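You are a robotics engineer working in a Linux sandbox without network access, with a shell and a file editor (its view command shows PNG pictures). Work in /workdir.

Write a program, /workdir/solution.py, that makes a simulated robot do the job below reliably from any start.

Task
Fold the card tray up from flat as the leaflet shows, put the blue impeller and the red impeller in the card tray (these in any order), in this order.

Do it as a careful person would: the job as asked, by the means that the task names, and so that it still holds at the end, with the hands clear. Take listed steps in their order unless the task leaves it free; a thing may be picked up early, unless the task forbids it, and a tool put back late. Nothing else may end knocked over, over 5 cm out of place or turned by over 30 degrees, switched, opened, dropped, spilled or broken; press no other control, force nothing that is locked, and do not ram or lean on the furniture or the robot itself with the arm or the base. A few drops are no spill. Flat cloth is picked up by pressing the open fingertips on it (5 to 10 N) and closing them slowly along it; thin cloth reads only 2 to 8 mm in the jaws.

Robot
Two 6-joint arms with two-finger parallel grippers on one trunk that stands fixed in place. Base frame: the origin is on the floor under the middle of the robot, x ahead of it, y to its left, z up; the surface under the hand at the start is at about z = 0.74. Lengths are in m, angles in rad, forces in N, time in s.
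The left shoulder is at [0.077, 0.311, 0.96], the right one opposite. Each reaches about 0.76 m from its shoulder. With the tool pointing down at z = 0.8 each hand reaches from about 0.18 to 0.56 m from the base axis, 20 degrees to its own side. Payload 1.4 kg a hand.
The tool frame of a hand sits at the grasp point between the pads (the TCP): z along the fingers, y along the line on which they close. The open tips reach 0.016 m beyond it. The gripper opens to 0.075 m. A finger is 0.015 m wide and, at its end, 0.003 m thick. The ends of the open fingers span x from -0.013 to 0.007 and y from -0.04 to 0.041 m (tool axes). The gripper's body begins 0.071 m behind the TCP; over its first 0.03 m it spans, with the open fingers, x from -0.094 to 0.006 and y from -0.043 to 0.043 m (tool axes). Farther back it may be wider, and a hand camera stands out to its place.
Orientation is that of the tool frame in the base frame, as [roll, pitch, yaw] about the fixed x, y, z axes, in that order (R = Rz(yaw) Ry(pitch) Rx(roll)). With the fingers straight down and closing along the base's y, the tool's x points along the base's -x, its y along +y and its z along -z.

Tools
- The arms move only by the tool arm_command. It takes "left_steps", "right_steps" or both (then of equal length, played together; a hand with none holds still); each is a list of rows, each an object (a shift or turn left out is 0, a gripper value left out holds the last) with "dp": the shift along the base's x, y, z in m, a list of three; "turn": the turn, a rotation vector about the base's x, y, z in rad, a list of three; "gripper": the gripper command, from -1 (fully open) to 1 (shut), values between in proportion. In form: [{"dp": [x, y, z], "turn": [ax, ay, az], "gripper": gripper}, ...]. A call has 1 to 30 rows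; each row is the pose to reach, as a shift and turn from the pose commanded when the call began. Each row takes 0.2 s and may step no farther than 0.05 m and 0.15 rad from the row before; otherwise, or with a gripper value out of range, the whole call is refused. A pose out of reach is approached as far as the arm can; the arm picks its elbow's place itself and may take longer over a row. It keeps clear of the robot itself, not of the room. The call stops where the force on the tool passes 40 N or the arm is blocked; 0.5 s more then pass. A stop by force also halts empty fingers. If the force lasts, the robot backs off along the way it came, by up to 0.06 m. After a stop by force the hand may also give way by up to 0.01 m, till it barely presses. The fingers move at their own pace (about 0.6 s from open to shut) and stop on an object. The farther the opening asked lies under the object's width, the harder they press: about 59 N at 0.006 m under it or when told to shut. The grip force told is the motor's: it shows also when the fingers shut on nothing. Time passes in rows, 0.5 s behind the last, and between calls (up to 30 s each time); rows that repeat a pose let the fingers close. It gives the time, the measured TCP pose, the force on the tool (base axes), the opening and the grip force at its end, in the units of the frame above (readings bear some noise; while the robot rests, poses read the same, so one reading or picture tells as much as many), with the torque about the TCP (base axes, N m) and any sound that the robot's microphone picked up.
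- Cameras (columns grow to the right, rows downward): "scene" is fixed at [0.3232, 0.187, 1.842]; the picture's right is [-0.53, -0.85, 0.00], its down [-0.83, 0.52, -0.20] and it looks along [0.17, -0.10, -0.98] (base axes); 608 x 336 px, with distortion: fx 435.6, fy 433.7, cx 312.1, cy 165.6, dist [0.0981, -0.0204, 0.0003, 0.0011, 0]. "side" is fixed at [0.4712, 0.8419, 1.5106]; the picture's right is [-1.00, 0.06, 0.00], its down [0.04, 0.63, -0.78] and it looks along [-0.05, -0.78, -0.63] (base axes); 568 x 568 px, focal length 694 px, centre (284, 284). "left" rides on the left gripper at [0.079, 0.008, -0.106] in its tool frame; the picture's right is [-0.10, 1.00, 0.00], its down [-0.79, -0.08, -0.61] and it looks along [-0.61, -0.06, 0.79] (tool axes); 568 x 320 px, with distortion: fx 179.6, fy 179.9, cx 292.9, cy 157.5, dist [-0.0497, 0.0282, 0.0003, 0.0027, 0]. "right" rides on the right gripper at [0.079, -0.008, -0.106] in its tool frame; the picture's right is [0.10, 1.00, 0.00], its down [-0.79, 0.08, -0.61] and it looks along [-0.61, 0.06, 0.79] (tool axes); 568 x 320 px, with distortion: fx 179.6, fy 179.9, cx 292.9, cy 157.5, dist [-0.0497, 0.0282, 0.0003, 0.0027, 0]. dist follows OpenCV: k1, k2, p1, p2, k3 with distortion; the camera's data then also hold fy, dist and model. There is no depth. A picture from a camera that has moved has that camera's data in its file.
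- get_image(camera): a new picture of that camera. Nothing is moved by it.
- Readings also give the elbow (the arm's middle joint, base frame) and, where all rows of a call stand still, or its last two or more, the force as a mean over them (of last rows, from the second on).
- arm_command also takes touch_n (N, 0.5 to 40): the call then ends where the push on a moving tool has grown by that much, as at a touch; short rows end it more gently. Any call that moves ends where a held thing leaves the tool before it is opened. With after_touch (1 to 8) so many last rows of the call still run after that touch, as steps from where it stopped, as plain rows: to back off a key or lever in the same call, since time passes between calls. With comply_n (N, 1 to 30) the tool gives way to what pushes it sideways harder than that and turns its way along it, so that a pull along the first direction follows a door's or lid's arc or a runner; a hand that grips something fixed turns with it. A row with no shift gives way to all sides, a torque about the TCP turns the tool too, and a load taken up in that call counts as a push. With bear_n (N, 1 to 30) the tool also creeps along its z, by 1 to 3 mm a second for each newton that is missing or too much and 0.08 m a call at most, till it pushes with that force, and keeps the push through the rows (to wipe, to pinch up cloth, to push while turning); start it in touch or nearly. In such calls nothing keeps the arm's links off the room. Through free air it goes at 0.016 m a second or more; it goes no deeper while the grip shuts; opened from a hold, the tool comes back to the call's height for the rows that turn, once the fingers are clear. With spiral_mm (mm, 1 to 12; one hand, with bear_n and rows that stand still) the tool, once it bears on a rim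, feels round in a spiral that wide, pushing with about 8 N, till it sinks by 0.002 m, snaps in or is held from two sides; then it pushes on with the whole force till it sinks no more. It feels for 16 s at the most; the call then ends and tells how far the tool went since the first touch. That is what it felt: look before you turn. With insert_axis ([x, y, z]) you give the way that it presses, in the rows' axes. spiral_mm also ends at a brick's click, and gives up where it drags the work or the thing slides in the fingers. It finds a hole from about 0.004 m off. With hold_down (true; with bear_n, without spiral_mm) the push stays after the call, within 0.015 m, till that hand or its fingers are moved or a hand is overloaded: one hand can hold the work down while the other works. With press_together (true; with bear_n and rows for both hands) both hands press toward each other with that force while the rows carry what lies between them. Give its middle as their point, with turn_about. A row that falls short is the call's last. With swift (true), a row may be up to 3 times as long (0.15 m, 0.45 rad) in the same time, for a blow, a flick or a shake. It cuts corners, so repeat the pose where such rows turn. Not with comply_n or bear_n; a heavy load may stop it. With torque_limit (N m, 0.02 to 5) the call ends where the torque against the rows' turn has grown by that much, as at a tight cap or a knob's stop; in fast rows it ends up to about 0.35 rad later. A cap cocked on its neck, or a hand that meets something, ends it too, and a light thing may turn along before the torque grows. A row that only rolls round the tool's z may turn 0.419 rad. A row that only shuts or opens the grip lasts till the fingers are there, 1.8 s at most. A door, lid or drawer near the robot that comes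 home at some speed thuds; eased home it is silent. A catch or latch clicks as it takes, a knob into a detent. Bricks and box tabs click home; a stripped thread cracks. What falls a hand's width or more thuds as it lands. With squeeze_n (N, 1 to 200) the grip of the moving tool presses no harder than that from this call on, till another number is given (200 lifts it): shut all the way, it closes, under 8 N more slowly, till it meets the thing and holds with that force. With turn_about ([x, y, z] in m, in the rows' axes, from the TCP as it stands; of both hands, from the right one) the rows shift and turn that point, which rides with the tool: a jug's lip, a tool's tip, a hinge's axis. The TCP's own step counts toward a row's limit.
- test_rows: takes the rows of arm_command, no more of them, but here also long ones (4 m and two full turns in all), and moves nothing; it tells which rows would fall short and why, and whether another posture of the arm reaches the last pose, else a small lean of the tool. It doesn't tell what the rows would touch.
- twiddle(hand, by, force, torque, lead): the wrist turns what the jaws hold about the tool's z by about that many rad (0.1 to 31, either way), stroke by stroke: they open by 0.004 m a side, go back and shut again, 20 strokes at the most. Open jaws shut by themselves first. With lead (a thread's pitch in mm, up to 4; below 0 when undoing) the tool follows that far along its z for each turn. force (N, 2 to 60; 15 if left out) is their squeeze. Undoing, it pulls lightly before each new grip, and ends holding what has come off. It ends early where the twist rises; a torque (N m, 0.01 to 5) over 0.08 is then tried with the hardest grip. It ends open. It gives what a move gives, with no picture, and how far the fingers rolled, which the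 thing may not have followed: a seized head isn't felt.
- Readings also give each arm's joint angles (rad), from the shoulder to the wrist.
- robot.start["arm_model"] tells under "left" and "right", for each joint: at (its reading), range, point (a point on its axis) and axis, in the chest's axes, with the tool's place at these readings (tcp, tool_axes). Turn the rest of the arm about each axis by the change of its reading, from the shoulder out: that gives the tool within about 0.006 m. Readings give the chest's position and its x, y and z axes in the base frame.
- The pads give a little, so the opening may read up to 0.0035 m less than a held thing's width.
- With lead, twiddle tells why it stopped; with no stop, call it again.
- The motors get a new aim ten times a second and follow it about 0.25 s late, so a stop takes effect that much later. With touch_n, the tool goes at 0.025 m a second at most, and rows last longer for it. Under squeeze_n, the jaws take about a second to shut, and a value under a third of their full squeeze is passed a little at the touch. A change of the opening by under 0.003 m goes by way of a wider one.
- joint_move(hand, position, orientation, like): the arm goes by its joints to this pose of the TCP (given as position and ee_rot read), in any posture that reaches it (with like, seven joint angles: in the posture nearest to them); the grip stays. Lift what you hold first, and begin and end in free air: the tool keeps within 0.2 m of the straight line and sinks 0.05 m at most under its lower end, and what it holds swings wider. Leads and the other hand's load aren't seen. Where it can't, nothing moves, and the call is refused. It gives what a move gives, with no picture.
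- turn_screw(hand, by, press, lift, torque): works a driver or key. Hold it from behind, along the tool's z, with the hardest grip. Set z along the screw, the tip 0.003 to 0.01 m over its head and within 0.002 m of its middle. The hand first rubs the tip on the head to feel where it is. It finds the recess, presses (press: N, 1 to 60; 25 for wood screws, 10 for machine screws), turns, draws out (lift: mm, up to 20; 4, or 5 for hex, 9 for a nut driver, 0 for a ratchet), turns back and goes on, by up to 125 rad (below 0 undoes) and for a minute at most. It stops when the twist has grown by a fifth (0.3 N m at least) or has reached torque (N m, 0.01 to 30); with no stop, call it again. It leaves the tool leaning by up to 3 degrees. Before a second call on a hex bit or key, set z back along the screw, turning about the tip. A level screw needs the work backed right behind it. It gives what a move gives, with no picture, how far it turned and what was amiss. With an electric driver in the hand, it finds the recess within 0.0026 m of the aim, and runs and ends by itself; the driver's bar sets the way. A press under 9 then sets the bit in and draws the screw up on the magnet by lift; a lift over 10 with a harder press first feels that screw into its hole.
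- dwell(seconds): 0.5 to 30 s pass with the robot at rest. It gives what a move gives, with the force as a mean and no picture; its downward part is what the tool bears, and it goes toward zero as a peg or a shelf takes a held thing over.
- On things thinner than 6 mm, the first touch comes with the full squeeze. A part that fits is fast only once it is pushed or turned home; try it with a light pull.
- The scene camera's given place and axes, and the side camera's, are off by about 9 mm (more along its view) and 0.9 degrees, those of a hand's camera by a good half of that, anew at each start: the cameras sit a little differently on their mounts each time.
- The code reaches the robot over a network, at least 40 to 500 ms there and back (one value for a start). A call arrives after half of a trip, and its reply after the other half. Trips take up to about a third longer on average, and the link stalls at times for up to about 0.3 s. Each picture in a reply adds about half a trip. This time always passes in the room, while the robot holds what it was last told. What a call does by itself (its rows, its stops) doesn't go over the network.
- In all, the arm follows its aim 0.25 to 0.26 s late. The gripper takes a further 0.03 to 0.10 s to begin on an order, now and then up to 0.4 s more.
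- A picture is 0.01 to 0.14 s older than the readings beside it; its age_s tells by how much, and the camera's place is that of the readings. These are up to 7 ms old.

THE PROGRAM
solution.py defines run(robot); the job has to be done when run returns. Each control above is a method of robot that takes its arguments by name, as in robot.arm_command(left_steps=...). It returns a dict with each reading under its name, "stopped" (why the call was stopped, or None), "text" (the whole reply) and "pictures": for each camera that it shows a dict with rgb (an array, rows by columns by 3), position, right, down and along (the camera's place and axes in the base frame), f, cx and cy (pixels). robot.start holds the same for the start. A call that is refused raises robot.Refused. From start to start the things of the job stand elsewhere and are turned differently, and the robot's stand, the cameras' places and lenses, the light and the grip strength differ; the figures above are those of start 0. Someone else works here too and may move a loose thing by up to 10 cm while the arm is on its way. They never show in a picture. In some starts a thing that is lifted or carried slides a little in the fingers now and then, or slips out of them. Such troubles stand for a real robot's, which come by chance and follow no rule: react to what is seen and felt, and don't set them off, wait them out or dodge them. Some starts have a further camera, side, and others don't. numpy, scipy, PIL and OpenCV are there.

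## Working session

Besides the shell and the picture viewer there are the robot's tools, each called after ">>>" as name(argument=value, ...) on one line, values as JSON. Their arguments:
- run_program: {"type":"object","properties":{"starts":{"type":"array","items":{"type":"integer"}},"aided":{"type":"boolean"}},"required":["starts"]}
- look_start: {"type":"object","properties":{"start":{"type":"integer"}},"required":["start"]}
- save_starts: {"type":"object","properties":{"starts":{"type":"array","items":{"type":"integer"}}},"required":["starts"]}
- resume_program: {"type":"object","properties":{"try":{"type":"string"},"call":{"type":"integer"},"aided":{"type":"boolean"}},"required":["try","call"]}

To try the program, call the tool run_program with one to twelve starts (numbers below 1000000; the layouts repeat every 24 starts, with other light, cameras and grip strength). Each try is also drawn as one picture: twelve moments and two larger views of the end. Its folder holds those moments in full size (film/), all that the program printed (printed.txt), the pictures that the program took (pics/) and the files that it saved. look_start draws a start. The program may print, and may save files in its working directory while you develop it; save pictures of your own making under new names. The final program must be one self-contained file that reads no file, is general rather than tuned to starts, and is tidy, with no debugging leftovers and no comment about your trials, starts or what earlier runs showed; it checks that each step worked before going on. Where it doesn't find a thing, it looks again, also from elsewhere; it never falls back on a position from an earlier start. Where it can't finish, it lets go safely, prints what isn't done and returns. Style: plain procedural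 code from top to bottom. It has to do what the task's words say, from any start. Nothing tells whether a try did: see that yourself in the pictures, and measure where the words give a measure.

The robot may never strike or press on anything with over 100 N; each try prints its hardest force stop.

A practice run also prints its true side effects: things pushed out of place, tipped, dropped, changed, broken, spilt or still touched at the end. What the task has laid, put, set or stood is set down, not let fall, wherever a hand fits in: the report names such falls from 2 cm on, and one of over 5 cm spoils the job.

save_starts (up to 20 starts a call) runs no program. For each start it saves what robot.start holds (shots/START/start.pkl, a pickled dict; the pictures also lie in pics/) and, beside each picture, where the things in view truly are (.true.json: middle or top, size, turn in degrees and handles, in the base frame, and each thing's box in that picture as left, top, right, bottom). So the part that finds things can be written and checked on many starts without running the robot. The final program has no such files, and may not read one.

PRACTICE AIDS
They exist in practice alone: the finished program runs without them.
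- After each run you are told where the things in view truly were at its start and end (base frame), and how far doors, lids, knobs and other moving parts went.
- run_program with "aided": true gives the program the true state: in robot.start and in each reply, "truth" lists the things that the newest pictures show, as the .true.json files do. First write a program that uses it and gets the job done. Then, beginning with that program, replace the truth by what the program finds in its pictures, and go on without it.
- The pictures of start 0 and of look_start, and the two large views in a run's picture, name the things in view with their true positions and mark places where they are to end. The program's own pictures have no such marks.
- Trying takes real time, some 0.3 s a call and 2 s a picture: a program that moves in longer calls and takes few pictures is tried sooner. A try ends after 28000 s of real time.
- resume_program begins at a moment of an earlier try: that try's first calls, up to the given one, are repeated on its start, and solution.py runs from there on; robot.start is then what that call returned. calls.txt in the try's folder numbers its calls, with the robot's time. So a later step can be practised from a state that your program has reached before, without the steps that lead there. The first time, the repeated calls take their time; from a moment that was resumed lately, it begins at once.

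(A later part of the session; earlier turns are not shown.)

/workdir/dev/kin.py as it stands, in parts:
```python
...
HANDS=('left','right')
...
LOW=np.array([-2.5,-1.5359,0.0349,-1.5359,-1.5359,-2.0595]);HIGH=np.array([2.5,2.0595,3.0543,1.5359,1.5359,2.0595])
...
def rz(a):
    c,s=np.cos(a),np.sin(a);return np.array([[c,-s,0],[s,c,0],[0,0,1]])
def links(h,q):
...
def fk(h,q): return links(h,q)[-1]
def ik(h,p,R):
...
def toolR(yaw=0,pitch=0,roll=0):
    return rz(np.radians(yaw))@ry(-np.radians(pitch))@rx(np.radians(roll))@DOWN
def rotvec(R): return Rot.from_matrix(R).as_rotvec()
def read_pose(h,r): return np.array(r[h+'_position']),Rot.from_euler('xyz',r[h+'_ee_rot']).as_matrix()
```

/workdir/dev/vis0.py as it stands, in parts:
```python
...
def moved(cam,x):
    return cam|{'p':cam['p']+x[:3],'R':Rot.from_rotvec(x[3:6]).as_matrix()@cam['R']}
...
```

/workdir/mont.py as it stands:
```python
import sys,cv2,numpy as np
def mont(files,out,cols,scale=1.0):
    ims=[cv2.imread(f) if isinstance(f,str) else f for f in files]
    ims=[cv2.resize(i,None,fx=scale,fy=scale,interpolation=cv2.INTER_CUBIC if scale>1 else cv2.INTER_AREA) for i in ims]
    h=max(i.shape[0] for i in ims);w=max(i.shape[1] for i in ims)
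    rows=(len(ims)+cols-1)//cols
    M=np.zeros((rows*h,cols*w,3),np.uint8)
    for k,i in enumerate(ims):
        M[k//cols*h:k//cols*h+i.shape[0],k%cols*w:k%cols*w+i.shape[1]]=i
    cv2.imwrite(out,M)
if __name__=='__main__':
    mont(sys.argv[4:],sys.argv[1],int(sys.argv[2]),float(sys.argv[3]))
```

View /workdir/v/a.png

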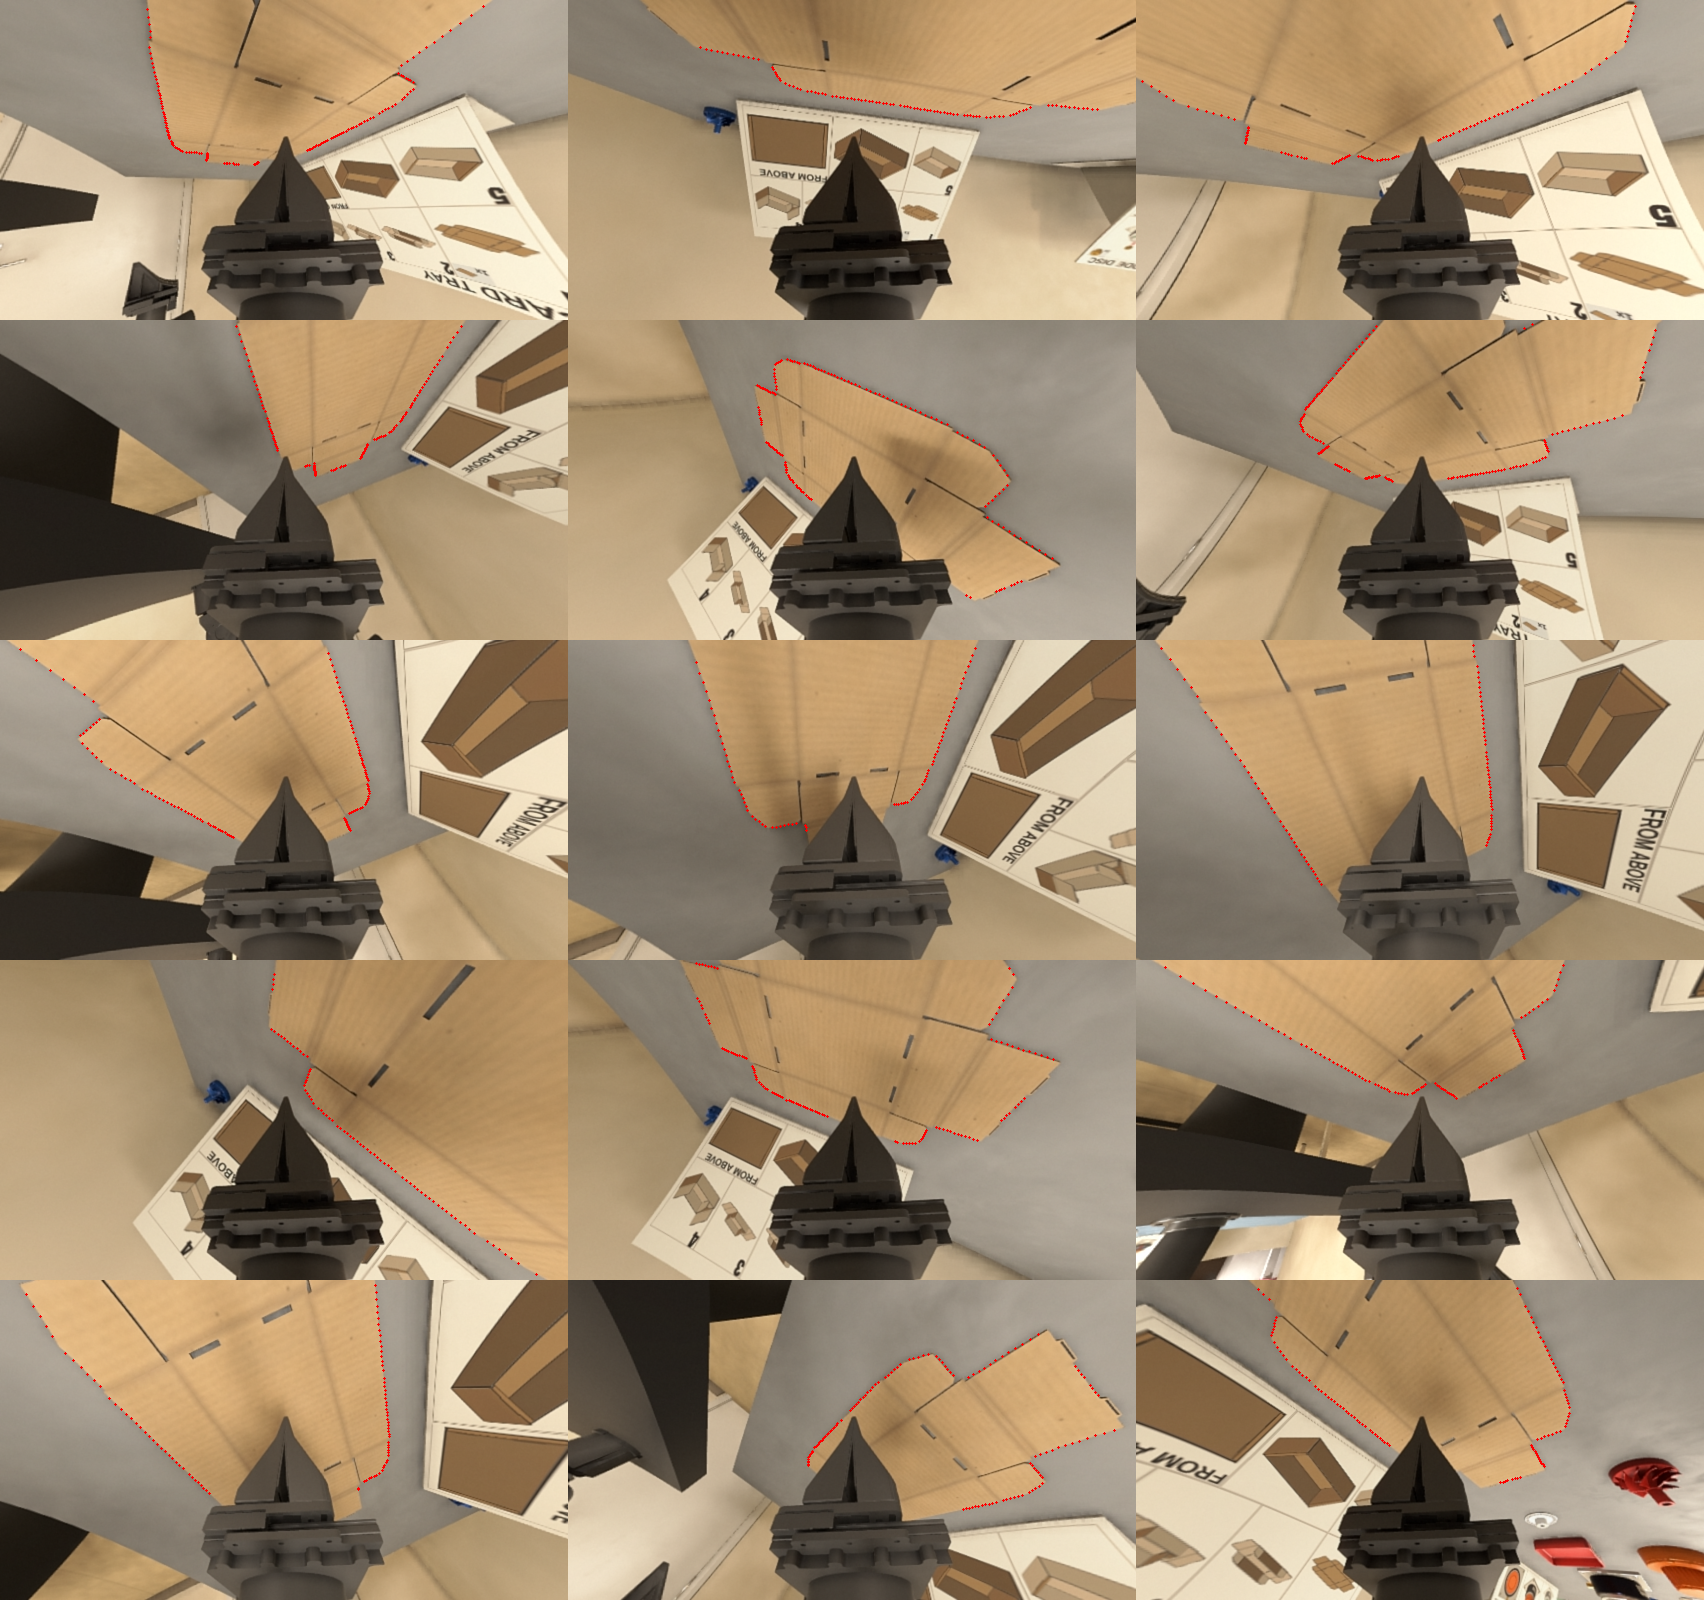

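```bash
cd /workdir/dev; cat > cal2.py <<'E'
from vis0 import *
from scipy.optimize import least_squares
import sys
F=pickle.load(open(sys.argv[1]+'/fit.pkl','rb'))
MASS=[(1,[0,0,0.13],1.47),(2,[0.12,0,0.055],0.98),(3,[0,0,-0.05],0.47),(4,[0,0,-0.01],0.4),(5,[0,0,-0.07],0.7)]
AX=[2,1,1,1,0,2]
def grav(h,q):
    L=links(h,q);t=np.zeros(6)
    for j in range(6):
        for k,c,m in MASS:
            if k>=j: t[j]+=L[j][1][:,AX[j]]@np.cross(L[k][0]+L[k][1]@c-L[j][0],[0,0,-9.81*m])
    return t
for h in HANDS:
    D=[f for f in F if f['h']==h]
    for d in D:
        p,R=fk(h,d['q']);d['mp']=R.T@(d['cam']['p']-p);d['mR']=R.T@d['cam']['R'];d['g']=grav(h,d['q']);d['W']=np.linalg.cholesky(np.linalg.inv(d['cov']*0.3+np.diag([0.0003**2]*3+[0.001**2]*3))).T
    for mode in range(3):
        def raw(z):
            out=[]
            for d in D:
                q=d['q']+z[:6]+(z[12:18]*d['g'] if mode>0 else 0)+(z[18:24]*np.tanh(d['g']/0.1) if mode>1 else 0)
                p,R=fk(h,q);cp=p+R@(d['mp']+z[6:9]);cR=R@Rot.from_rotvec(z[9:12]).as_matrix()@d['mR']
                c=moved(d['cam'],d['x']);out.append(np.r_[cp-c['p']+z[24:27],rotvec(cR@c['R'].T)])
            return np.array(out)
        def res(z): return np.r_[np.concatenate([d['W']@o for d,o in zip(D,raw(z))]),z[:24]/0.05,z[24:]/0.0005]
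        s=least_squares(res,np.zeros(27),loss='soft_l1');z=s.x
        print(h,mode,'cost',round(s.cost,1),'off deg',np.round(np.degrees(z[:6]),2),'mount',np.round(z[6:9]*1000,1),np.round(np.degrees(z[9:12]),2),'sag mrad/Nm',np.round(z[12:18]*1000,1),'bl',np.round(np.degrees(z[18:24]),2),np.round(z[24:]*1000,1))
        r=raw(z);print('   rms',np.round(np.median(abs(r),0)*1480,1))
        if mode==1:
            for d,o in zip(D,r):print('     ',np.round(o*1000,1),np.round(d['g'],2),np.round(d['q'],2))
E
python3 cal2.py ../runs/004_start16
```

```text
left 0 cost 169.8 off deg [ 0.23  0.79 -0.44  2.05  1.43  1.36] mount [ 3.3  3.2 -6.7] [-0.44 -0.39 -0.49] sag mrad/Nm [-0.  0.  0.  0. -0.  0.] bl [-0.  0. -0. -0.  0.  0.] [ 6.6 -1.5 -0.1]
   rms [1.4 1.7 0.9 3.  4.4 3.9]
left 1 cost 153.0 off deg [ 0.18  0.01 -0.5   1.98  1.47  1.39] mount [ 3.1  3.5 -4.3] [-0.36 -0.29 -0.52] sag mrad/Nm [ 0.   0.6  0.5 11.4 10.   0. ] bl [-0. -0. -0.  0.  0. -0.] [ 6.4 -1.1 -0.1]
   rms [1.3 2.  1.  3.5 4.4 3.8]
      [-0.4 -0.7 -0.7  4.7  1.9 -2.2] [0.   8.13 4.84 0.85 0.15 0.  ] [-0.39  0.4   2.14  0.01 -0.36 -0.51]
      [ 0.1 -2.7  0.5  4.4  5.3  8.3] [ 0.   11.17  5.57  0.9  -0.2   0.  ] [-0.81  0.72  1.56  0.2   0.51  0.85]
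      [1.3 1.8 0.1 1.4 4.1 2.4] [ 0.   11.16  5.46  0.82  0.03  0.  ] [-0.56  0.74  1.56  0.28 -0.06 -0.08]
      [-0.2  2.4  2.2 -4.   4.2 -4.8] [0.   6.42 5.08 0.84 0.07 0.  ] [-0.81  0.16  2.3   0.11 -0.15 -0.86]
      [ 0.8 -0.1 -0.1  0.9  0.6  3.4] [0.   8.47 4.29 0.54 0.27 0.  ] [-0.35  0.52  2.1   0.15 -0.6   0.73]
      [-0.2 -0.3  0.4  3.   1.4 -3.1] [0.   8.35 5.11 0.71 0.13 0.  ] [-0.44  0.39  2.01  0.26 -0.29 -0.07]
      [ 0.5 -0.2 -1.2  1.7  1.2 -3.9] [ 0.   11.07  5.29  0.37  0.09 -0.  ] [-0.55  0.75  1.4   0.75 -0.17 -1.46]
      [ 1.8  1.4  2.1 -4.7  9.6 -3.6] [ 0.   12.8   5.42  0.35 -0.17  0.  ] [-0.94  1.05  0.96  0.89  0.34 -0.45]
      [ 2.6  1.4  1.3 -3.6  6.2  0.1] [ 0.   12.35  5.17  0.2  -0.23  0.  ] [-0.85  1.01  1.11  0.89  0.46 -0.85]
      [ 2.3 -3.3 -0.5  6.1  3.9 14.1] [ 0.   12.92  5.84  0.98  0.11 -0.  ] [-0.62  0.99  1.2   0.25 -0.28  1.11]
      [1.  1.  0.2 1.3 2.8 2.4] [ 0.   10.06  5.21  0.44  0.16 -0.  ] [-0.34  0.61  1.63  0.62 -0.32  0.61]
      [-0.1 -0.4  0.6 -6.  -2.  -5.1] [ 0.   12.5   5.38  0.24  0.18  0.  ] [-0.78  1.    0.83  1.15 -0.35 -1.44]
      [ 2.   2.   0.8 -2.8  2.7  3.2] [ 0.   11.3   5.04  0.33 -0.1  -0.  ] [-0.77  0.83  1.44  0.66  0.19 -1.12]
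      [-0.9  1.5  1.1 -1.4  3.1 -0. ] [ 0.    9.51  4.61 -0.14  0.19  0.  ] [-0.48  0.62  1.63  0.99 -0.37 -0.36]
      [-0.1 -0.4 -0.4 -1.1 -0.4 -1.9] [ 0.   10.25  5.19  0.37 -0.02  0.  ] [-0.58  0.64  1.57  0.69  0.04  1.47]
      [-0.1  1.1  0.1 -0.9 -2.  -1.3] [ 0.    9.26  4.21 -0.    0.24  0.  ] [-0.34  0.64  1.83  0.68 -0.47  0.07]
      [-1.2 -1.9 -0.9  1.7 -4.5 -1.7] [ 0.   13.13  5.6   0.46 -0.02  0.  ] [-0.78  1.09  0.78  0.96  0.04  0.01]
      [-0.5 -1.9  3.8  2.4  4.3  2.8] [ 0.    5.84  4.83  0.83 -0.12 -0.  ] [-0.93  0.12  2.42  0.03  0.29 -0.95]
      [ 1.   1.3 -0.3 -3.1  2.  -0. ] [ 0.   12.98  5.53  0.41 -0.09 -0.  ] [-0.84  1.07  0.87  0.92  0.18 -0.28]
      [ 1.6  0.6  0.8 -1.7  5.   2. ] [ 0.   10.44  5.23  0.88  0.17  0.  ] [-0.57  0.66  1.76  0.1  -0.41  0.26]
      [-0.7 -0.1 -0.4 -2.3  1.1 -7.1] [ 0.   11.53  5.17  0.2   0.05 -0.  ] [-0.69  0.85  1.27  0.9  -0.09 -0.09]
      [ 2.5  3.  -0.9  0.6  7.   1.2] [ 0.   12.25  5.08  0.08 -0.2   0.  ] [-0.67  1.01  1.08  1.    0.4  -1.19]
left 2 cost 146.8 off deg [ 0.2  -0.01 -0.06  1.8   1.46  1.41] mount [ 3.1  3.5 -4.4] [-0.37 -0.31 -0.47] sag mrad/Nm [-0.   0.6 -0.6  7.6 -8.9  0. ] bl [ 0.   -0.01 -0.06  0.26  0.22 -0.  ] [ 6.6 -1.4 -0.1]
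   rms [0.9 1.8 0.8 3.7 4.6 3.8]
right 0 cost 132.1 off deg [ 0.74  0.2   0.12  0.61 -3.38 -0.51] mount [ 6.2  5.6 -7.3] [ 0.25 -0.18  2.27] sag mrad/Nm [-0. -0. -0. -0. -0. -0.] bl [-0. -0.  0. -0. -0.  0.] [2.  3.5 0.1]
   rms [1.2 1.6 0.8 3.1 3.3 3.1]
right 1 cost 116.8 off deg [ 0.82 -0.75  0.3   0.68 -3.41 -1.18] mount [ 5.8  4.  -5. ] [ 0.22 -0.2   1.67] sag mrad/Nm [ 0.   0.8  0.1  8.   7.3 -0. ] bl [ 0. -0. -0.  0. -0. -0.] [ 2.5  3.4 -0.1]
   rms [1.3 1.1 0.6 2.4 2.1 3.3]
      [-0.5  0.7 -0.1 -1.5 -1.1 -0.8] [ 0.   12.    5.76  0.75  0.12  0.  ] [ 0.8   0.83  1.25  0.55 -0.28  0.34]
      [ 0.5 -1.1  0.6  5.5  0.5 -2. ] [ 0.    9.59  4.7   0.14 -0.2   0.  ] [ 0.48  0.61  1.72  0.71  0.4  -0.74]
      [-0.  -0.7 -0.4  0.3 -0.6 -0.3] [ 0.    9.9   4.87  0.15 -0.13  0.  ] [ 0.41  0.63  1.63  0.78  0.26 -0.32]
      [-0.8  2.2  0.2  1.5  0.9  1.7] [ 0.   10.66  5.19  0.55 -0.12  0.  ] [ 0.62  0.7   1.6   0.48  0.26 -1.18]
      [-0.7 -0.9  0.6  2.  -0.9  3.8] [0.   6.93 4.89 0.64 0.18 0.  ] [ 0.85  0.24  2.21  0.25 -0.39  0.94]
      [ 0.2 -1.3 -0.7 -0.5  0.9 -2.4] [0.   8.37 5.13 0.87 0.03 0.  ] [ 0.61  0.39  2.06  0.1  -0.07  0.1 ]
      [ 2.3  0.1 -1.  -5.3  0.7 -8.8] [ 0.   10.15  5.15  0.4   0.11 -0.  ] [ 0.52  0.63  1.62  0.64 -0.22 -1.39]
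      [ 0.2 -0.2  0.5 -2.9  2.  -1.8] [ 0.   10.21  4.86  0.26 -0.22  0.  ] [0.33 0.68 1.63 0.65 0.44 0.16]
      [-1.1  1.1  0.   0.9 -2.8  1.9] [ 0.    8.77  4.68  0.48 -0.13  0.  ] [0.77 0.5  1.97 0.35 0.27 1.61]
      [-1.1  1.3 -0.8  3.6 -1.3 -1.4] [ 0.   12.47  5.28  0.15 -0.06 -0.  ] [0.92 1.01 0.81 1.22 0.12 0.87]
      [-1.  -1.8 -0.4  3.6 -5.9 -5.4] [ 0.    9.88  5.14  0.85 -0.14  0.  ] [0.69 0.59 1.85 0.11 0.34 1.48]
      [-0.1 -0.2 -0.4 -0.6  1.1 -2.5] [ 0.    9.11  4.41  0.68 -0.29  0.  ] [ 0.3   0.59  2.03  0.03  0.67 -1.01]
      [-1.3  0.6 -0.3 -3.3 -2.1  1.4] [0.   6.01 5.22 0.88 0.01 0.  ] [ 0.68  0.09  2.33  0.12 -0.02  0.65]
      [ 0.9 -0.6  0.1  1.5  2.5 -3.9] [ 0.    8.33  4.92  0.55 -0.1   0.  ] [ 0.36  0.41  2.    0.37  0.2  -1.12]
      [ 0.9  0.5 -0.8  0.9  2.9  7. ] [ 0.   11.59  5.51  0.46 -0.2   0.  ] [ 0.37  0.8   1.24  0.79  0.41 -0.02]
      [ 0.8  2.6 -0.3 -4.3  1.8 -5.4] [ 0.   12.66  5.87  0.85  0.08  0.  ] [ 0.71  0.93  1.14  0.49 -0.19 -0.52]
      [ 1.2  1.3  1.3  1.8  1.9 -0.6] [ 0.   11.02  5.4   0.44  0.3   0.  ] [ 1.12  0.72  1.4   0.71 -0.66 -0.55]
      [ 0.4 -0.7 -0.   0.6  0.  -0.2] [ 0.    7.78  4.47  0.69 -0.13  0.  ] [ 0.34  0.4   2.2   0.07  0.28 -0.64]
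      [-1.1  0.3  0.2  0.1  2.1  4.5] [ 0.   10.25  4.67 -0.01 -0.01 -0.  ] [ 0.61  0.72  1.56  0.87  0.02 -0.75]
      [-0.2  0.5  0.8  1.8  0.7  4.8] [0.   9.25 4.59 0.12 0.2  0.  ] [ 0.86  0.58  1.79  0.69 -0.39 -0.29]
      [ 1.6  0.5  0.2 -0.9  5.1  2.8] [ 0.   12.46  5.02 -0.11  0.19 -0.  ] [ 0.89  1.07  0.84  1.3  -0.37  1.4 ]
      [ 1.8 -1.5  0.1  2.   1.6  0.2] [ 0.   10.63  5.11  0.09  0.1   0.  ] [ 0.72  0.71  1.36  1.01 -0.19  1.62]
right 2 cost 113.1 off deg [ 0.76 -0.35  0.09  0.71 -3.38 -1.23] mount [ 5.8  3.9 -5. ] [ 0.21 -0.19  1.56] sag mrad/Nm [ -0.    0.8   0.1   6.6 -20.4   0. ] bl [ 0.   -0.35  0.09  0.08  0.32  0.  ] [ 2.   3.4 -0.1]
   rms [1.2 1.3 0.4 1.9 2.7 2.7]
```

```bash
cd /workdir/dev; cat > fr.py <<'E'
from kin import *
import sys
AX=[2,1,1,1,0,2]
def jac(h,q):
    L=links(h,q);p=L[-1][0]
    return np.array([np.r_[np.cross(L[j][1][:,AX[j]],p-L[j][0]),L[j][1][:,AX[j]]] for j in range(6)]).T
L=pickle.load(open('../runs/004_start16/log.pkl','rb'))
for h in HANDS:
    E=[];T=[];D=[];prev=None;Ns=[]
    for r in L:
        if 'cmd' not in r: continue
        if prev is not None and r['hands']==[h]:
            q=ik(h,*read_pose(h,r));E.append(q-r['cmd'][h]);T.append(jac(h,q).T@np.r_[r[h+'_ft_force'],r[h+'_wrist_torque']]);D.append(r['cmd'][h]-prev['cmd'][h])
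        prev=r
    E,T,D=map(np.array,(E,T,D))
    for j in range(6):
        A=np.c_[E[:,j],np.ones(len(E))];k=np.linalg.lstsq(A,T[:,j],rcond=None)[0]
        big=abs(D[:,j])>0.04
        print(h,j,'K',k,'res',np.std(T[:,j]-A@k).round(3),'pos',E[big&(D[:,j]>0),j].mean().round(4),E[big&(D[:,j]>0),j].std().round(4),'neg',E[big&(D[:,j]<0),j].mean().round(4),E[big&(D[:,j]<0),j].std().round(4))
E
python3 fr.py
```

```text
left 0 K [12.2583  0.009 ] res 0.285 pos -0.0039 0.0021 neg 0.0029 0.0024
left 1 K [-1.9114  0.1168] res 0.428 pos -0.0156 0.0062 neg 0.0144 0.0063
left 2 K [42.4179  0.1423] res 0.64 pos -0.0087 0.0097 neg 0.0092 0.0069
left 3 K [-12.5622   0.1353] res 0.608 pos -0.0059 0.0069 neg 0.0139 0.0065
left 4 K [2.7843 0.004 ] res 0.123 pos -0.0091 0.0035 neg 0.0066 0.0016
left 5 K [ 4.1146 -0.0072] res 0.08 pos -0.0082 0.0023 neg 0.008 0.0034
right 0 K [7.2563 0.0689] res 0.315 pos -0.0056 0.0038 neg 0.0069 0.0032
right 1 K [-3.0083  0.0529] res 0.334 pos -0.0139 0.0028 neg 0.0156 0.0041
right 2 K [50.0644 -0.0793] res 0.461 pos -0.0096 0.0058 neg 0.0136 0.0057
right 3 K [-11.3071  -0.0053] res 0.482 pos -0.0095 0.0039 neg 0.0068 0.0055
right 4 K [1.8294 0.0173] res 0.125 pos -0.0083 0.0035 neg 0.0074 0.0039
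right 5 K [0.8394 0.0178] res 0.073 pos -0.0095 0.0042 neg 0.0069 0.0034
```

```bash
cd /workdir/dev; cat > mot.py <<'E'
S={};LOG=[]
MASS=[(1,np.array([0,0,0.13]),1.47),(2,np.array([0.12,0,0.055]),0.98),(3,np.array([0,0,-0.05]),0.47),(4,np.array([0,0,-0.01]),0.4),(5,np.array([0,0,-0.07]),0.7)]
AX=[2,1,1,1,0,2]
SAG=np.array([0,0.0007,0.0003,0.009,0.009,0])
FRICTION=np.array([0.005,0.015,0.010,0.009,0.008,0.008])
CAL={'left':dict(off=np.radians([0.18,0.01,-0.5,1.98,1.47,1.39]),base=np.array([6.4,-1.1,0])/1000),
     'right':dict(off=np.radians([0.82,-0.75,0.3,0.68,-3.41,-1.5]),base=np.array([2.5,3.4,0])/1000)}
def grav(h,q):
    L=links(h,q);t=np.zeros(6)
    for j in range(1,5):
        a=L[j][1][:,AX[j]]
        for k,c,m in MASS:
            if k>=j:
                d=L[k][0]+L[k][1]@c-L[j][0];t[j]+=9.81*m*(a[1]*d[0]-a[0]*d[1])
    return t
def true_fk(h,q):
    p,R=fk(h,q+CAL[h]['off']+SAG*grav(h,q));return p+CAL[h]['base'],R
def true_ik(h,p,R):
    q=ik(h,p-CAL[h]['base'],R)
    if q is None: raise ValueError(f'reach {h} {p}')
    q=q-CAL[h]['off']-SAG*grav(h,q)
    if (q<LOW).any() or (q>HIGH).any(): raise ValueError(f'limit {h} {p} {q}')
    return q
def note(r,**kw):
    S['r']=r
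    S['now']={h:ik(h,*read_pose(h,r)) for h in HANDS}
    LOG.append({k:v for k,v in r.items() if k not in('pictures','text')}|kw|{'cmd':{h:S['q'][h].copy() for h in HANDS}})
    return r
def init(robot):
    S['robot']=robot;S['q']={h:ik(h,*read_pose(h,robot.start)) for h in HANDS};note(robot.start)
    S['want']={h:S['q'][h].copy() for h in HANDS};S['lead']={h:np.zeros(6) for h in HANDS}
def send(paths,g={},**kw):
    n=max(len(v) for v in paths.values())
    for a in range(0,n,30):
        args={};last={}
        for h,Q in paths.items():
            p0,R0=fk(h,S['q'][h]);rows=[]
            for k in range(a,min(n,a+30)):
                last[h]=Q[min(k,len(Q)-1)];p,R=fk(h,last[h])
                gg=g.get(h)
                if isinstance(gg,(list,np.ndarray)):gg=gg[min(k,len(gg)-1)]
                rows.append({'dp':list(p-p0),'turn':list(rotvec(R@R0.T))}|({'gripper':float(gg)} if gg is not None else {}))
            args[h+'_steps']=rows
        r=S['robot'].arm_command(**args,**kw)
        S['q'].update(last);note(r,hands=list(paths))
        if r['stopped']:print('STOP',r['stopped'])
        extra=[l for l in r['text'].split('\n') if not l.startswith(('left_','right_','chest','clock','right joints','left joints','truth'))]
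        if extra:print('   **',extra)
    return r
def dense(h,Q,step=0.03,turn=0.11):
    out=[];a=S['want'][h]
    for b in Q:
        P=[fk(h,a+(b-a)*t) for t in np.linspace(0,1,5)]
        n=int(np.ceil(max(1e-3,4*max(max(np.linalg.norm(y[0]-x[0])/step,np.linalg.norm(rotvec(y[1]@x[1].T))/turn) for x,y in zip(P,P[1:])))))
        out+=[a+(b-a)*k/n for k in range(1,n+1)];a=b
    return out
def led(h,Q,comp=1.0):
    out=[];a=S['want'][h];lead=S['lead'][h]
    for b in Q:
        lead=np.clip(lead+np.clip((b-a)*4,-0.014,0.014),-FRICTION*comp,FRICTION*comp);out.append(b+lead);a=b
    S['lead'][h]=lead;S['want'][h]=a
    return out
def jgo(goal,g={},step=0.03,hold=0,comp=1.0,**kw):
    P={h:dense(h,Q if isinstance(Q,list) else [Q],step) for h,Q in goal.items()}
    return send({h:led(h,Q+[Q[-1]]*hold,comp) for h,Q in P.items()},g,**kw)
TIP=np.array([-0.001,0,0.016])
def qof(h,p,R,tip=TIP): return true_ik(h,np.array(p)-R@tip,R)
def where(h,tip=TIP):
    p,R=true_fk(h,S['now'][h]);return p+R@tip
def line(h,pts,R,tip=TIP,g=None,step=0.01,**kw):
    p,R0=true_fk(h,S['want'][h]);a=p+R0@tip;Q=[]
    Rs=R if isinstance(R,list) else [R]*len(pts)
    for b,R in zip(pts,Rs):
        b=np.array(b);w=rotvec(R@R0.T);n=max(1,int(np.ceil(max(np.linalg.norm(b-a)/step,np.linalg.norm(w)/0.1))))
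        Q+=[qof(h,a+(b-a)*k/n,Rot.from_rotvec(w*k/n).as_matrix()@R0,tip) for k in range(1,n+1)];a=b;R0=R
    r=jgo({h:Q},{h:g},step=0.04,**kw)
    print(h[0],'t%.0f'%r['clock'],'want',np.round(loc(a)*1000,1),'is',np.round(loc(where(h,tip))*1000,1),'F',r[h+'_ft_force'],'gap',r[h+'_finger_gap'])
    return r
def grip(h,g,**kw): return send({h:[S['q'][h]]*3},{h:g},**kw)
def snap(c):
    r=S['robot'].get_image(camera=c);p=r['pictures'][c]
    LOG.append({'img':c,'cam':p,'truth':r.get('truth'),'at':S['r']|{'pictures':None}});S['truth']=r.get('truth');return p
def truth(c='scene',tag=''):
    snap(c);t=S['truth'];t=t['things'] if isinstance(t,dict) else t
    d={x['name']:x for x in t}
    if 'card tray' in d: print(tag,'CARD',d['card tray']['centre'],d['card tray']['yaw'],d['card tray']['tilt'],end=' ')
    print({n[10:]:x['now'] for n,x in sorted(d.items()) if 'now' in x and abs(x['now'])>0.5})
    return d
def W(u,v,z): 
    c=S['card'];return rz(c[2])@[u/1000,v/1000,z/1000]+[c[0],c[1],0.74]
def loc(p):
    c=S['card'];return rz(-c[2])@(p-[c[0],c[1],0.74])
def CR(yaw,pitch=0,roll=0): return rz(S['card'][2])@toolR(yaw,pitch,roll)
def done(): pickle.dump(LOG,open('log.pkl','wb'))
E
cat > e3.py <<'E'
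def run(robot):
    init(robot);S['card']=(0.452,0.013,np.radians(-89.6))
    # card frame: u to the robot's right, v away from the robot
    try:
        RL=CR(45,35)
        jgo({'left':qof('left',W(-80,15,80),RL)},{'left':1})
        line('left',[W(-80,15,10)],RL)
        for z in (-5,-15,-30): line('left',[W(-80,15,z)],RL)
        for tilt in (0,20,35,50):
            print('tilt',tilt)
            R=CR(180,0,-tilt);tip=np.array([-0.001,0.0375,0.016])
            print(R[:,1],R[:,2])
            jgo({'right':qof('right',W(60,-135,40),R,tip)},{'right':-1})
            line('right',[W(60,-135,5),W(60,-135,-6)],R,tip)
            line('right',[W(60,-120,-5)],R,tip,step=0.004)
            line('right',[W(60,-105,-4)],R,tip,step=0.004)
            truth('right')
            line('right',[W(60,-95,-4)],R,tip,step=0.004)
            truth('right')
            line('right',[W(60,-100,10),W(60,-100,22)],R,tip,step=0.004)
            truth('right');snap('side')
            line('right',[W(60,-135,30)],R,tip)
            d=truth('right')
    finally: done()
E
cat kin.py mot.py e3.py > ../solution.py
```

```text
(no output)
```

>>> run_program(starts=[16], aided=true)

```text
start 16: the program ran to its end; ended at 60 s after 53 calls; force stops 0; side effects: sample tray is still touched; picture: runs/005_start16/film.png
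truly, at the start (base frame, m): card tray middle [0.452, 0.013, 0.741], turned 90.0 degrees; blue impeller middle [0.731, -0.324, 0.763], turned 85.0 degrees; card tray inside top [0.448, 0.013, 0.743], turned 90.0 degrees; red impeller middle [0.301, 0.288, 0.763], turned 134.0 degrees; card tray right back ear middle [0.362, 0.135, 0.741], turned to 0.0 degrees (shut 90.0, open 0.0); card tray right wall top middle [0.451, 0.173, 0.741], turned to 0.0 degrees (shut 90.0, open 0.0); card tray right outer wall middle [0.451, 0.141, 0.741], turned to 0.0 degrees (shut 90.0, open 0.0); card tray right inner wall middle [0.45, 0.205, 0.741], turned to 0.0 degrees (shut 90.0, open 0.0); card tray back wall middle [0.361, 0.013, 0.741], turned to 0.0 degrees (shut 90.0, open 0.0); card tray right front ear middle [0.54, 0.136, 0.741], turned to 0.0 degrees (shut 90.0, open 0.0); new disc middle [0.46, 0.39, 0.748], turned -82.0 degrees; card tray left back ear middle [0.363, -0.11, 0.741], turned to 0.0 degrees (shut 90.0, open 0.0); card tray front wall middle [0.542, 0.014, 0.741], turned to 0.0 degrees (shut 90.0, open 0.0); card tray left outer wall middle [0.453, -0.114, 0.741], turned to 0.0 degrees (shut 90.0, open 0.0); card tray left wall top middle [0.453, -0.147, 0.741], turned to 0.0 degrees (shut 90.0, open 0.0); card tray left inner wall middle [0.453, -0.178, 0.741], turned to 0.0 degrees (shut 90.0, open 0.0)
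truly, at the end (base frame, m): card tray middle [0.479, -0.003, 0.741], turned 89.0 degrees; blue impeller middle [0.731, -0.324, 0.763], turned 85.0 degrees; card tray inside top [0.475, -0.003, 0.743], turned 89.0 degrees; red impeller middle [0.301, 0.288, 0.763], turned 134.0 degrees; card tray right outer wall middle [0.481, 0.125, 0.741], turned to 0.0 degrees (shut 90.0, open 0.0); card tray right wall top middle [0.482, 0.157, 0.742], turned to -0.0 degrees (shut 90.0, open 0.0); card tray right front ear middle [0.57, 0.118, 0.742], turned to 0.0 degrees (shut 90.0, open 0.0); card tray back wall middle [0.388, -0.001, 0.742], turned to 0.0 degrees (shut 90.0, open 0.0); card tray right back ear middle [0.392, 0.121, 0.742], turned to 0.0 degrees (shut 90.0, open 0.0); card tray right inner wall middle [0.482, 0.189, 0.742], turned to -0.0 degrees (shut 90.0, open 0.0); card tray left back ear middle [0.387, -0.123, 0.742], turned to 0.2 degrees (shut 90.0, open 0.0); card tray front wall middle [0.569, -0.005, 0.742], turned to 0.1 degrees (shut 90.0, open 0.0); card tray left outer wall middle [0.476, -0.13, 0.742], turned to 0.0 degrees (shut 90.0, open 0.0); card tray left wall top middle [0.476, -0.163, 0.742], turned to 0.0 degrees (shut 90.0, open 0.0); card tray left inner wall middle [0.475, -0.195, 0.742], turned to 0.0 degrees (shut 90.0, open 0.0); card tray left front ear middle [0.565, -0.127, 0.742], turned to 0.0 degrees (shut 90.0, open 0.0)
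truly, parts that move: card tray right back ear turns from 90 (shut) to 0 (open) degrees: 0 at the start, 0 to 0 on the way, 0 at the end; card tray right wall top turns from 90 (shut) to 0 (open) degrees: 0 at the start, 0 to 0 on the way, -0 at the end; card tray right outer wall turns from 90 (shut) to 0 (open) degrees: 0 at the start, 0 to 0 on the way, 0 at the end; card tray right inner wall turns from 90 (shut) to 0 (open) degrees: 0 at the start, 0 to 0 on the way, -0 at the end; card tray back wall turns from 90 (shut) to 0 (open) degrees: 0 at the start, 0 to 0.1 on the way, 0 at the end; card tray right front ear turns from 90 (shut) to 0 (open) degrees: 0 at the start, 0 to 0 on the way, 0 at the end; card tray left back ear turns from 90 (shut) to 0 (open) degrees: 0 at the start, 0 to 0.2 on the way, 0.2 at the end; card tray front wall turns from 90 (shut) to 0 (open) degrees: 0 at the start, 0 to 0.1 on the way, 0.1 at the end
 0.741] 89.0 0 {}
r t21 want [  60. -100.   22.] is [  57.6 -104.1   21.2] F [-0.5, 0.6, 0.0] gap 0.0751
 CARD [0.477, -0.002, 0.741] 89.0 0 {}
r t23 want [  60. -135.   30.] is [  59.1 -137.3   28.1] F [0.5, 0.5, -1.0] gap 0.0751
 CARD [0.477, -0.002, 0.741] 89.0 0 {}
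tilt 20
[-0.9397 -0.0066 -0.342 ] [ 0.342   0.0024 -0.9397]
r t26 want [  60. -135.   -6.] is [  60.7 -136.4    1.6] F [-2.3, -0.1, 7.6] gap 0.0748
r t28 want [  60. -120.   -5.] is [  62.  -134.4    1.7] F [-6.2, -2.1, 6.8] gap 0.0751
r t29 want [  60. -105.   -4.] is [  62.3 -132.4    1.7] F [-7.2, -1.3, 4.1] gap 0.0751
 CARD [0.477, -0.002, 0.741] 89.0 0 {}
r t31 want [ 60. -95.  -4.] is [  62.7 -128.9    1.4] F [-7.3, 2.1, 11.7] gap 0.0751
 CARD [0.477, -0.002, 0.741] 89.0 0 {}
r t33 want [  60. -100.   22.] is [  57.4 -104.    20.8] F [0.1, -1.0, -0.5] gap 0.0751
 CARD [0.478, -0.002, 0.741] 89.0 0 {}
r t35 want [  60. -135.   30.] is [  62.4 -137.1   29.4] F [1.9, 2.8, -0.7] gap 0.0751
 CARD [0.478, -0.002, 0.741] 89.0 0 {}
tilt 35
[-0.8191 -0.0057 -0.5736] [ 0.5736  0.004  -0.8192]
r t38 want [  60. -135.   -6.] is [  61.8 -136.     2.6] F [-3.3, -2.0, 8.3] gap 0.0748
r t40 want [  60. -120.   -5.] is [  62.2 -133.6    2.8] F [-10.5, -2.6, 13.4] gap 0.0751
r t41 want [  60. -105.   -4.] is [  61.1 -127.2    2.6] F [-10.9, -0.3, 12.9] gap 0.0751
 CARD [0.478, -0.002, 0.741] 89.0 0 {}
r t43 want [ 60. -95.  -4.] is [  59.6 -120.9    2.6] F [-10.9, -1.2, 13.7] gap 0.0751
 CARD [0.478, -0.002, 0.741] 89.0 0 {}
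r t45 want [  60. -100.   22.] is [  57.5 -101.3   23.5] F [0.4, 0.7, -1.4] gap 0.0751
 CARD [0.478, -0.003, 0.741] 89.0 0 {}
r t47 want [  60. -135.   30.] is [  61.4 -135.4   30.1] F [2.1, 1.5, -1.8] gap 0.0751
 CARD [0.478, -0.003, 0.741] 89.0 0 {}
tilt 50
[-0.6428 -0.0045 -0.766 ] [ 0.766   0.0053 -0.6428]
r t51 want [  60. -135.   -6.] is [  64.3 -137.5    3.7] F [-5.6, -1.1, 9.6] gap 0.0748
r t52 want [  60. -120.   -5.] is [  58.4 -127.9    3.2] F [-17.7, -0.9, 19.6] gap 0.0748
r t54 want [  60. -105.   -4.] is [  52.7 -113.7    3.5] F [-5.2, -0.9, 5.0] gap 0.0748
 CARD [0.478, -0.003, 0.741] 89.0 0 {}
r t55 want [ 60. -95.  -4.] is [  50.2 -101.9    3.4] F [-11.7, -0.2, 11.2] gap 0.0748
 CARD [0.478, -0.003, 0.741] 89.0 0 {}
r t58 want [  60. -100.   22.] is [  60.7 -105.    19.1] F [-1.3, -1.0, -3.0] gap 0.0751
 CARD [0.478, -0.003, 0.741] 89.0 0 {}
r t59 want [  60. -135.   30.] is [  60.3 -137.2   29.8] F [1.0, 0.7, -0.9] gap 0.0751
 CARD [0.479, -0.003, 0.741] 89.0 0 {}
```

```bash
cd /workdir; head -22 runs/005_start16/printed.txt; python3 mont.py v/a.png 3 1 $(ls runs/005_start16/pics/0*right.png | sed -n '2,4p;15,17p') $(ls runs/005_start16/pics/0*side.png | sed -n '2,4p')
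```

```text
l t5 want [-80.  15.  10.] is [-80.4  14.8   9.5] F [1.4, -0.3, 0.0] gap 0.0
l t6 want [-80.  15.  -5.] is [-77.4  21.    6.4] F [-2.5, 0.7, 5.5] gap 0.0
l t6 want [-80.  15. -15.] is [-73.5  26.9   5.4] F [-4.7, 3.0, 10.7] gap 0.0
l t8 want [-80.  15. -30.] is [-66.1  39.4   4.5] F [-7.1, 3.9, 14.6] gap 0.0
tilt 0
[-1.    -0.007  0.   ] [ 0.  0. -1.]
r t14 want [  60. -135.   -6.] is [  59.4 -138.3    2.9] F [-2.5, 0.5, 7.3] gap 0.0748
r t16 want [  60. -120.   -5.] is [  61.7 -132.5    5.9] F [-3.5, 0.6, 5.8] gap 0.0748
r t17 want [  60. -105.   -4.] is [  61.8 -117.3    6.2] F [-4.7, -1.3, 4.4] gap 0.0748
 CARD [0.476, -0.002, 0.741] 89.0 0 {}
r t18 want [ 60. -95.  -4.] is [  61.  -106.9    6. ] F [-4.5, -1.7, 4.3] gap 0.0748
 CARD [0.477, -0.002, 0.741] 89.0 0 {}
r t21 want [  60. -100.   22.] is [  57.6 -104.1   21.2] F [-0.5, 0.6, 0.0] gap 0.0751
 CARD [0.477, -0.002, 0.741] 89.0 0 {}
r t23 want [  60. -135.   30.] is [  59.1 -137.3   28.1] F [0.5, 0.5, -1.0] gap 0.0751
 CARD [0.477, -0.002, 0.741] 89.0 0 {}
tilt 20
[-0.9397 -0.0066 -0.342 ] [ 0.342   0.0024 -0.9397]
r t26 want [  60. -135.   -6.] is [  60.7 -136.4    1.6] F [-2.3, -0.1, 7.6] gap 0.0748
r t28 want [  60. -120.   -5.] is [  62.  -134.4    1.7] F [-6.2, -2.1, 6.8] gap 0.0751
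r t29 want [  60. -105.   -4.] is [  62.3 -132.4    1.7] F [-7.2, -1.3, 4.1] gap 0.0751
 CARD [0.477, -0.002, 0.741] 89.0 0 {}
```

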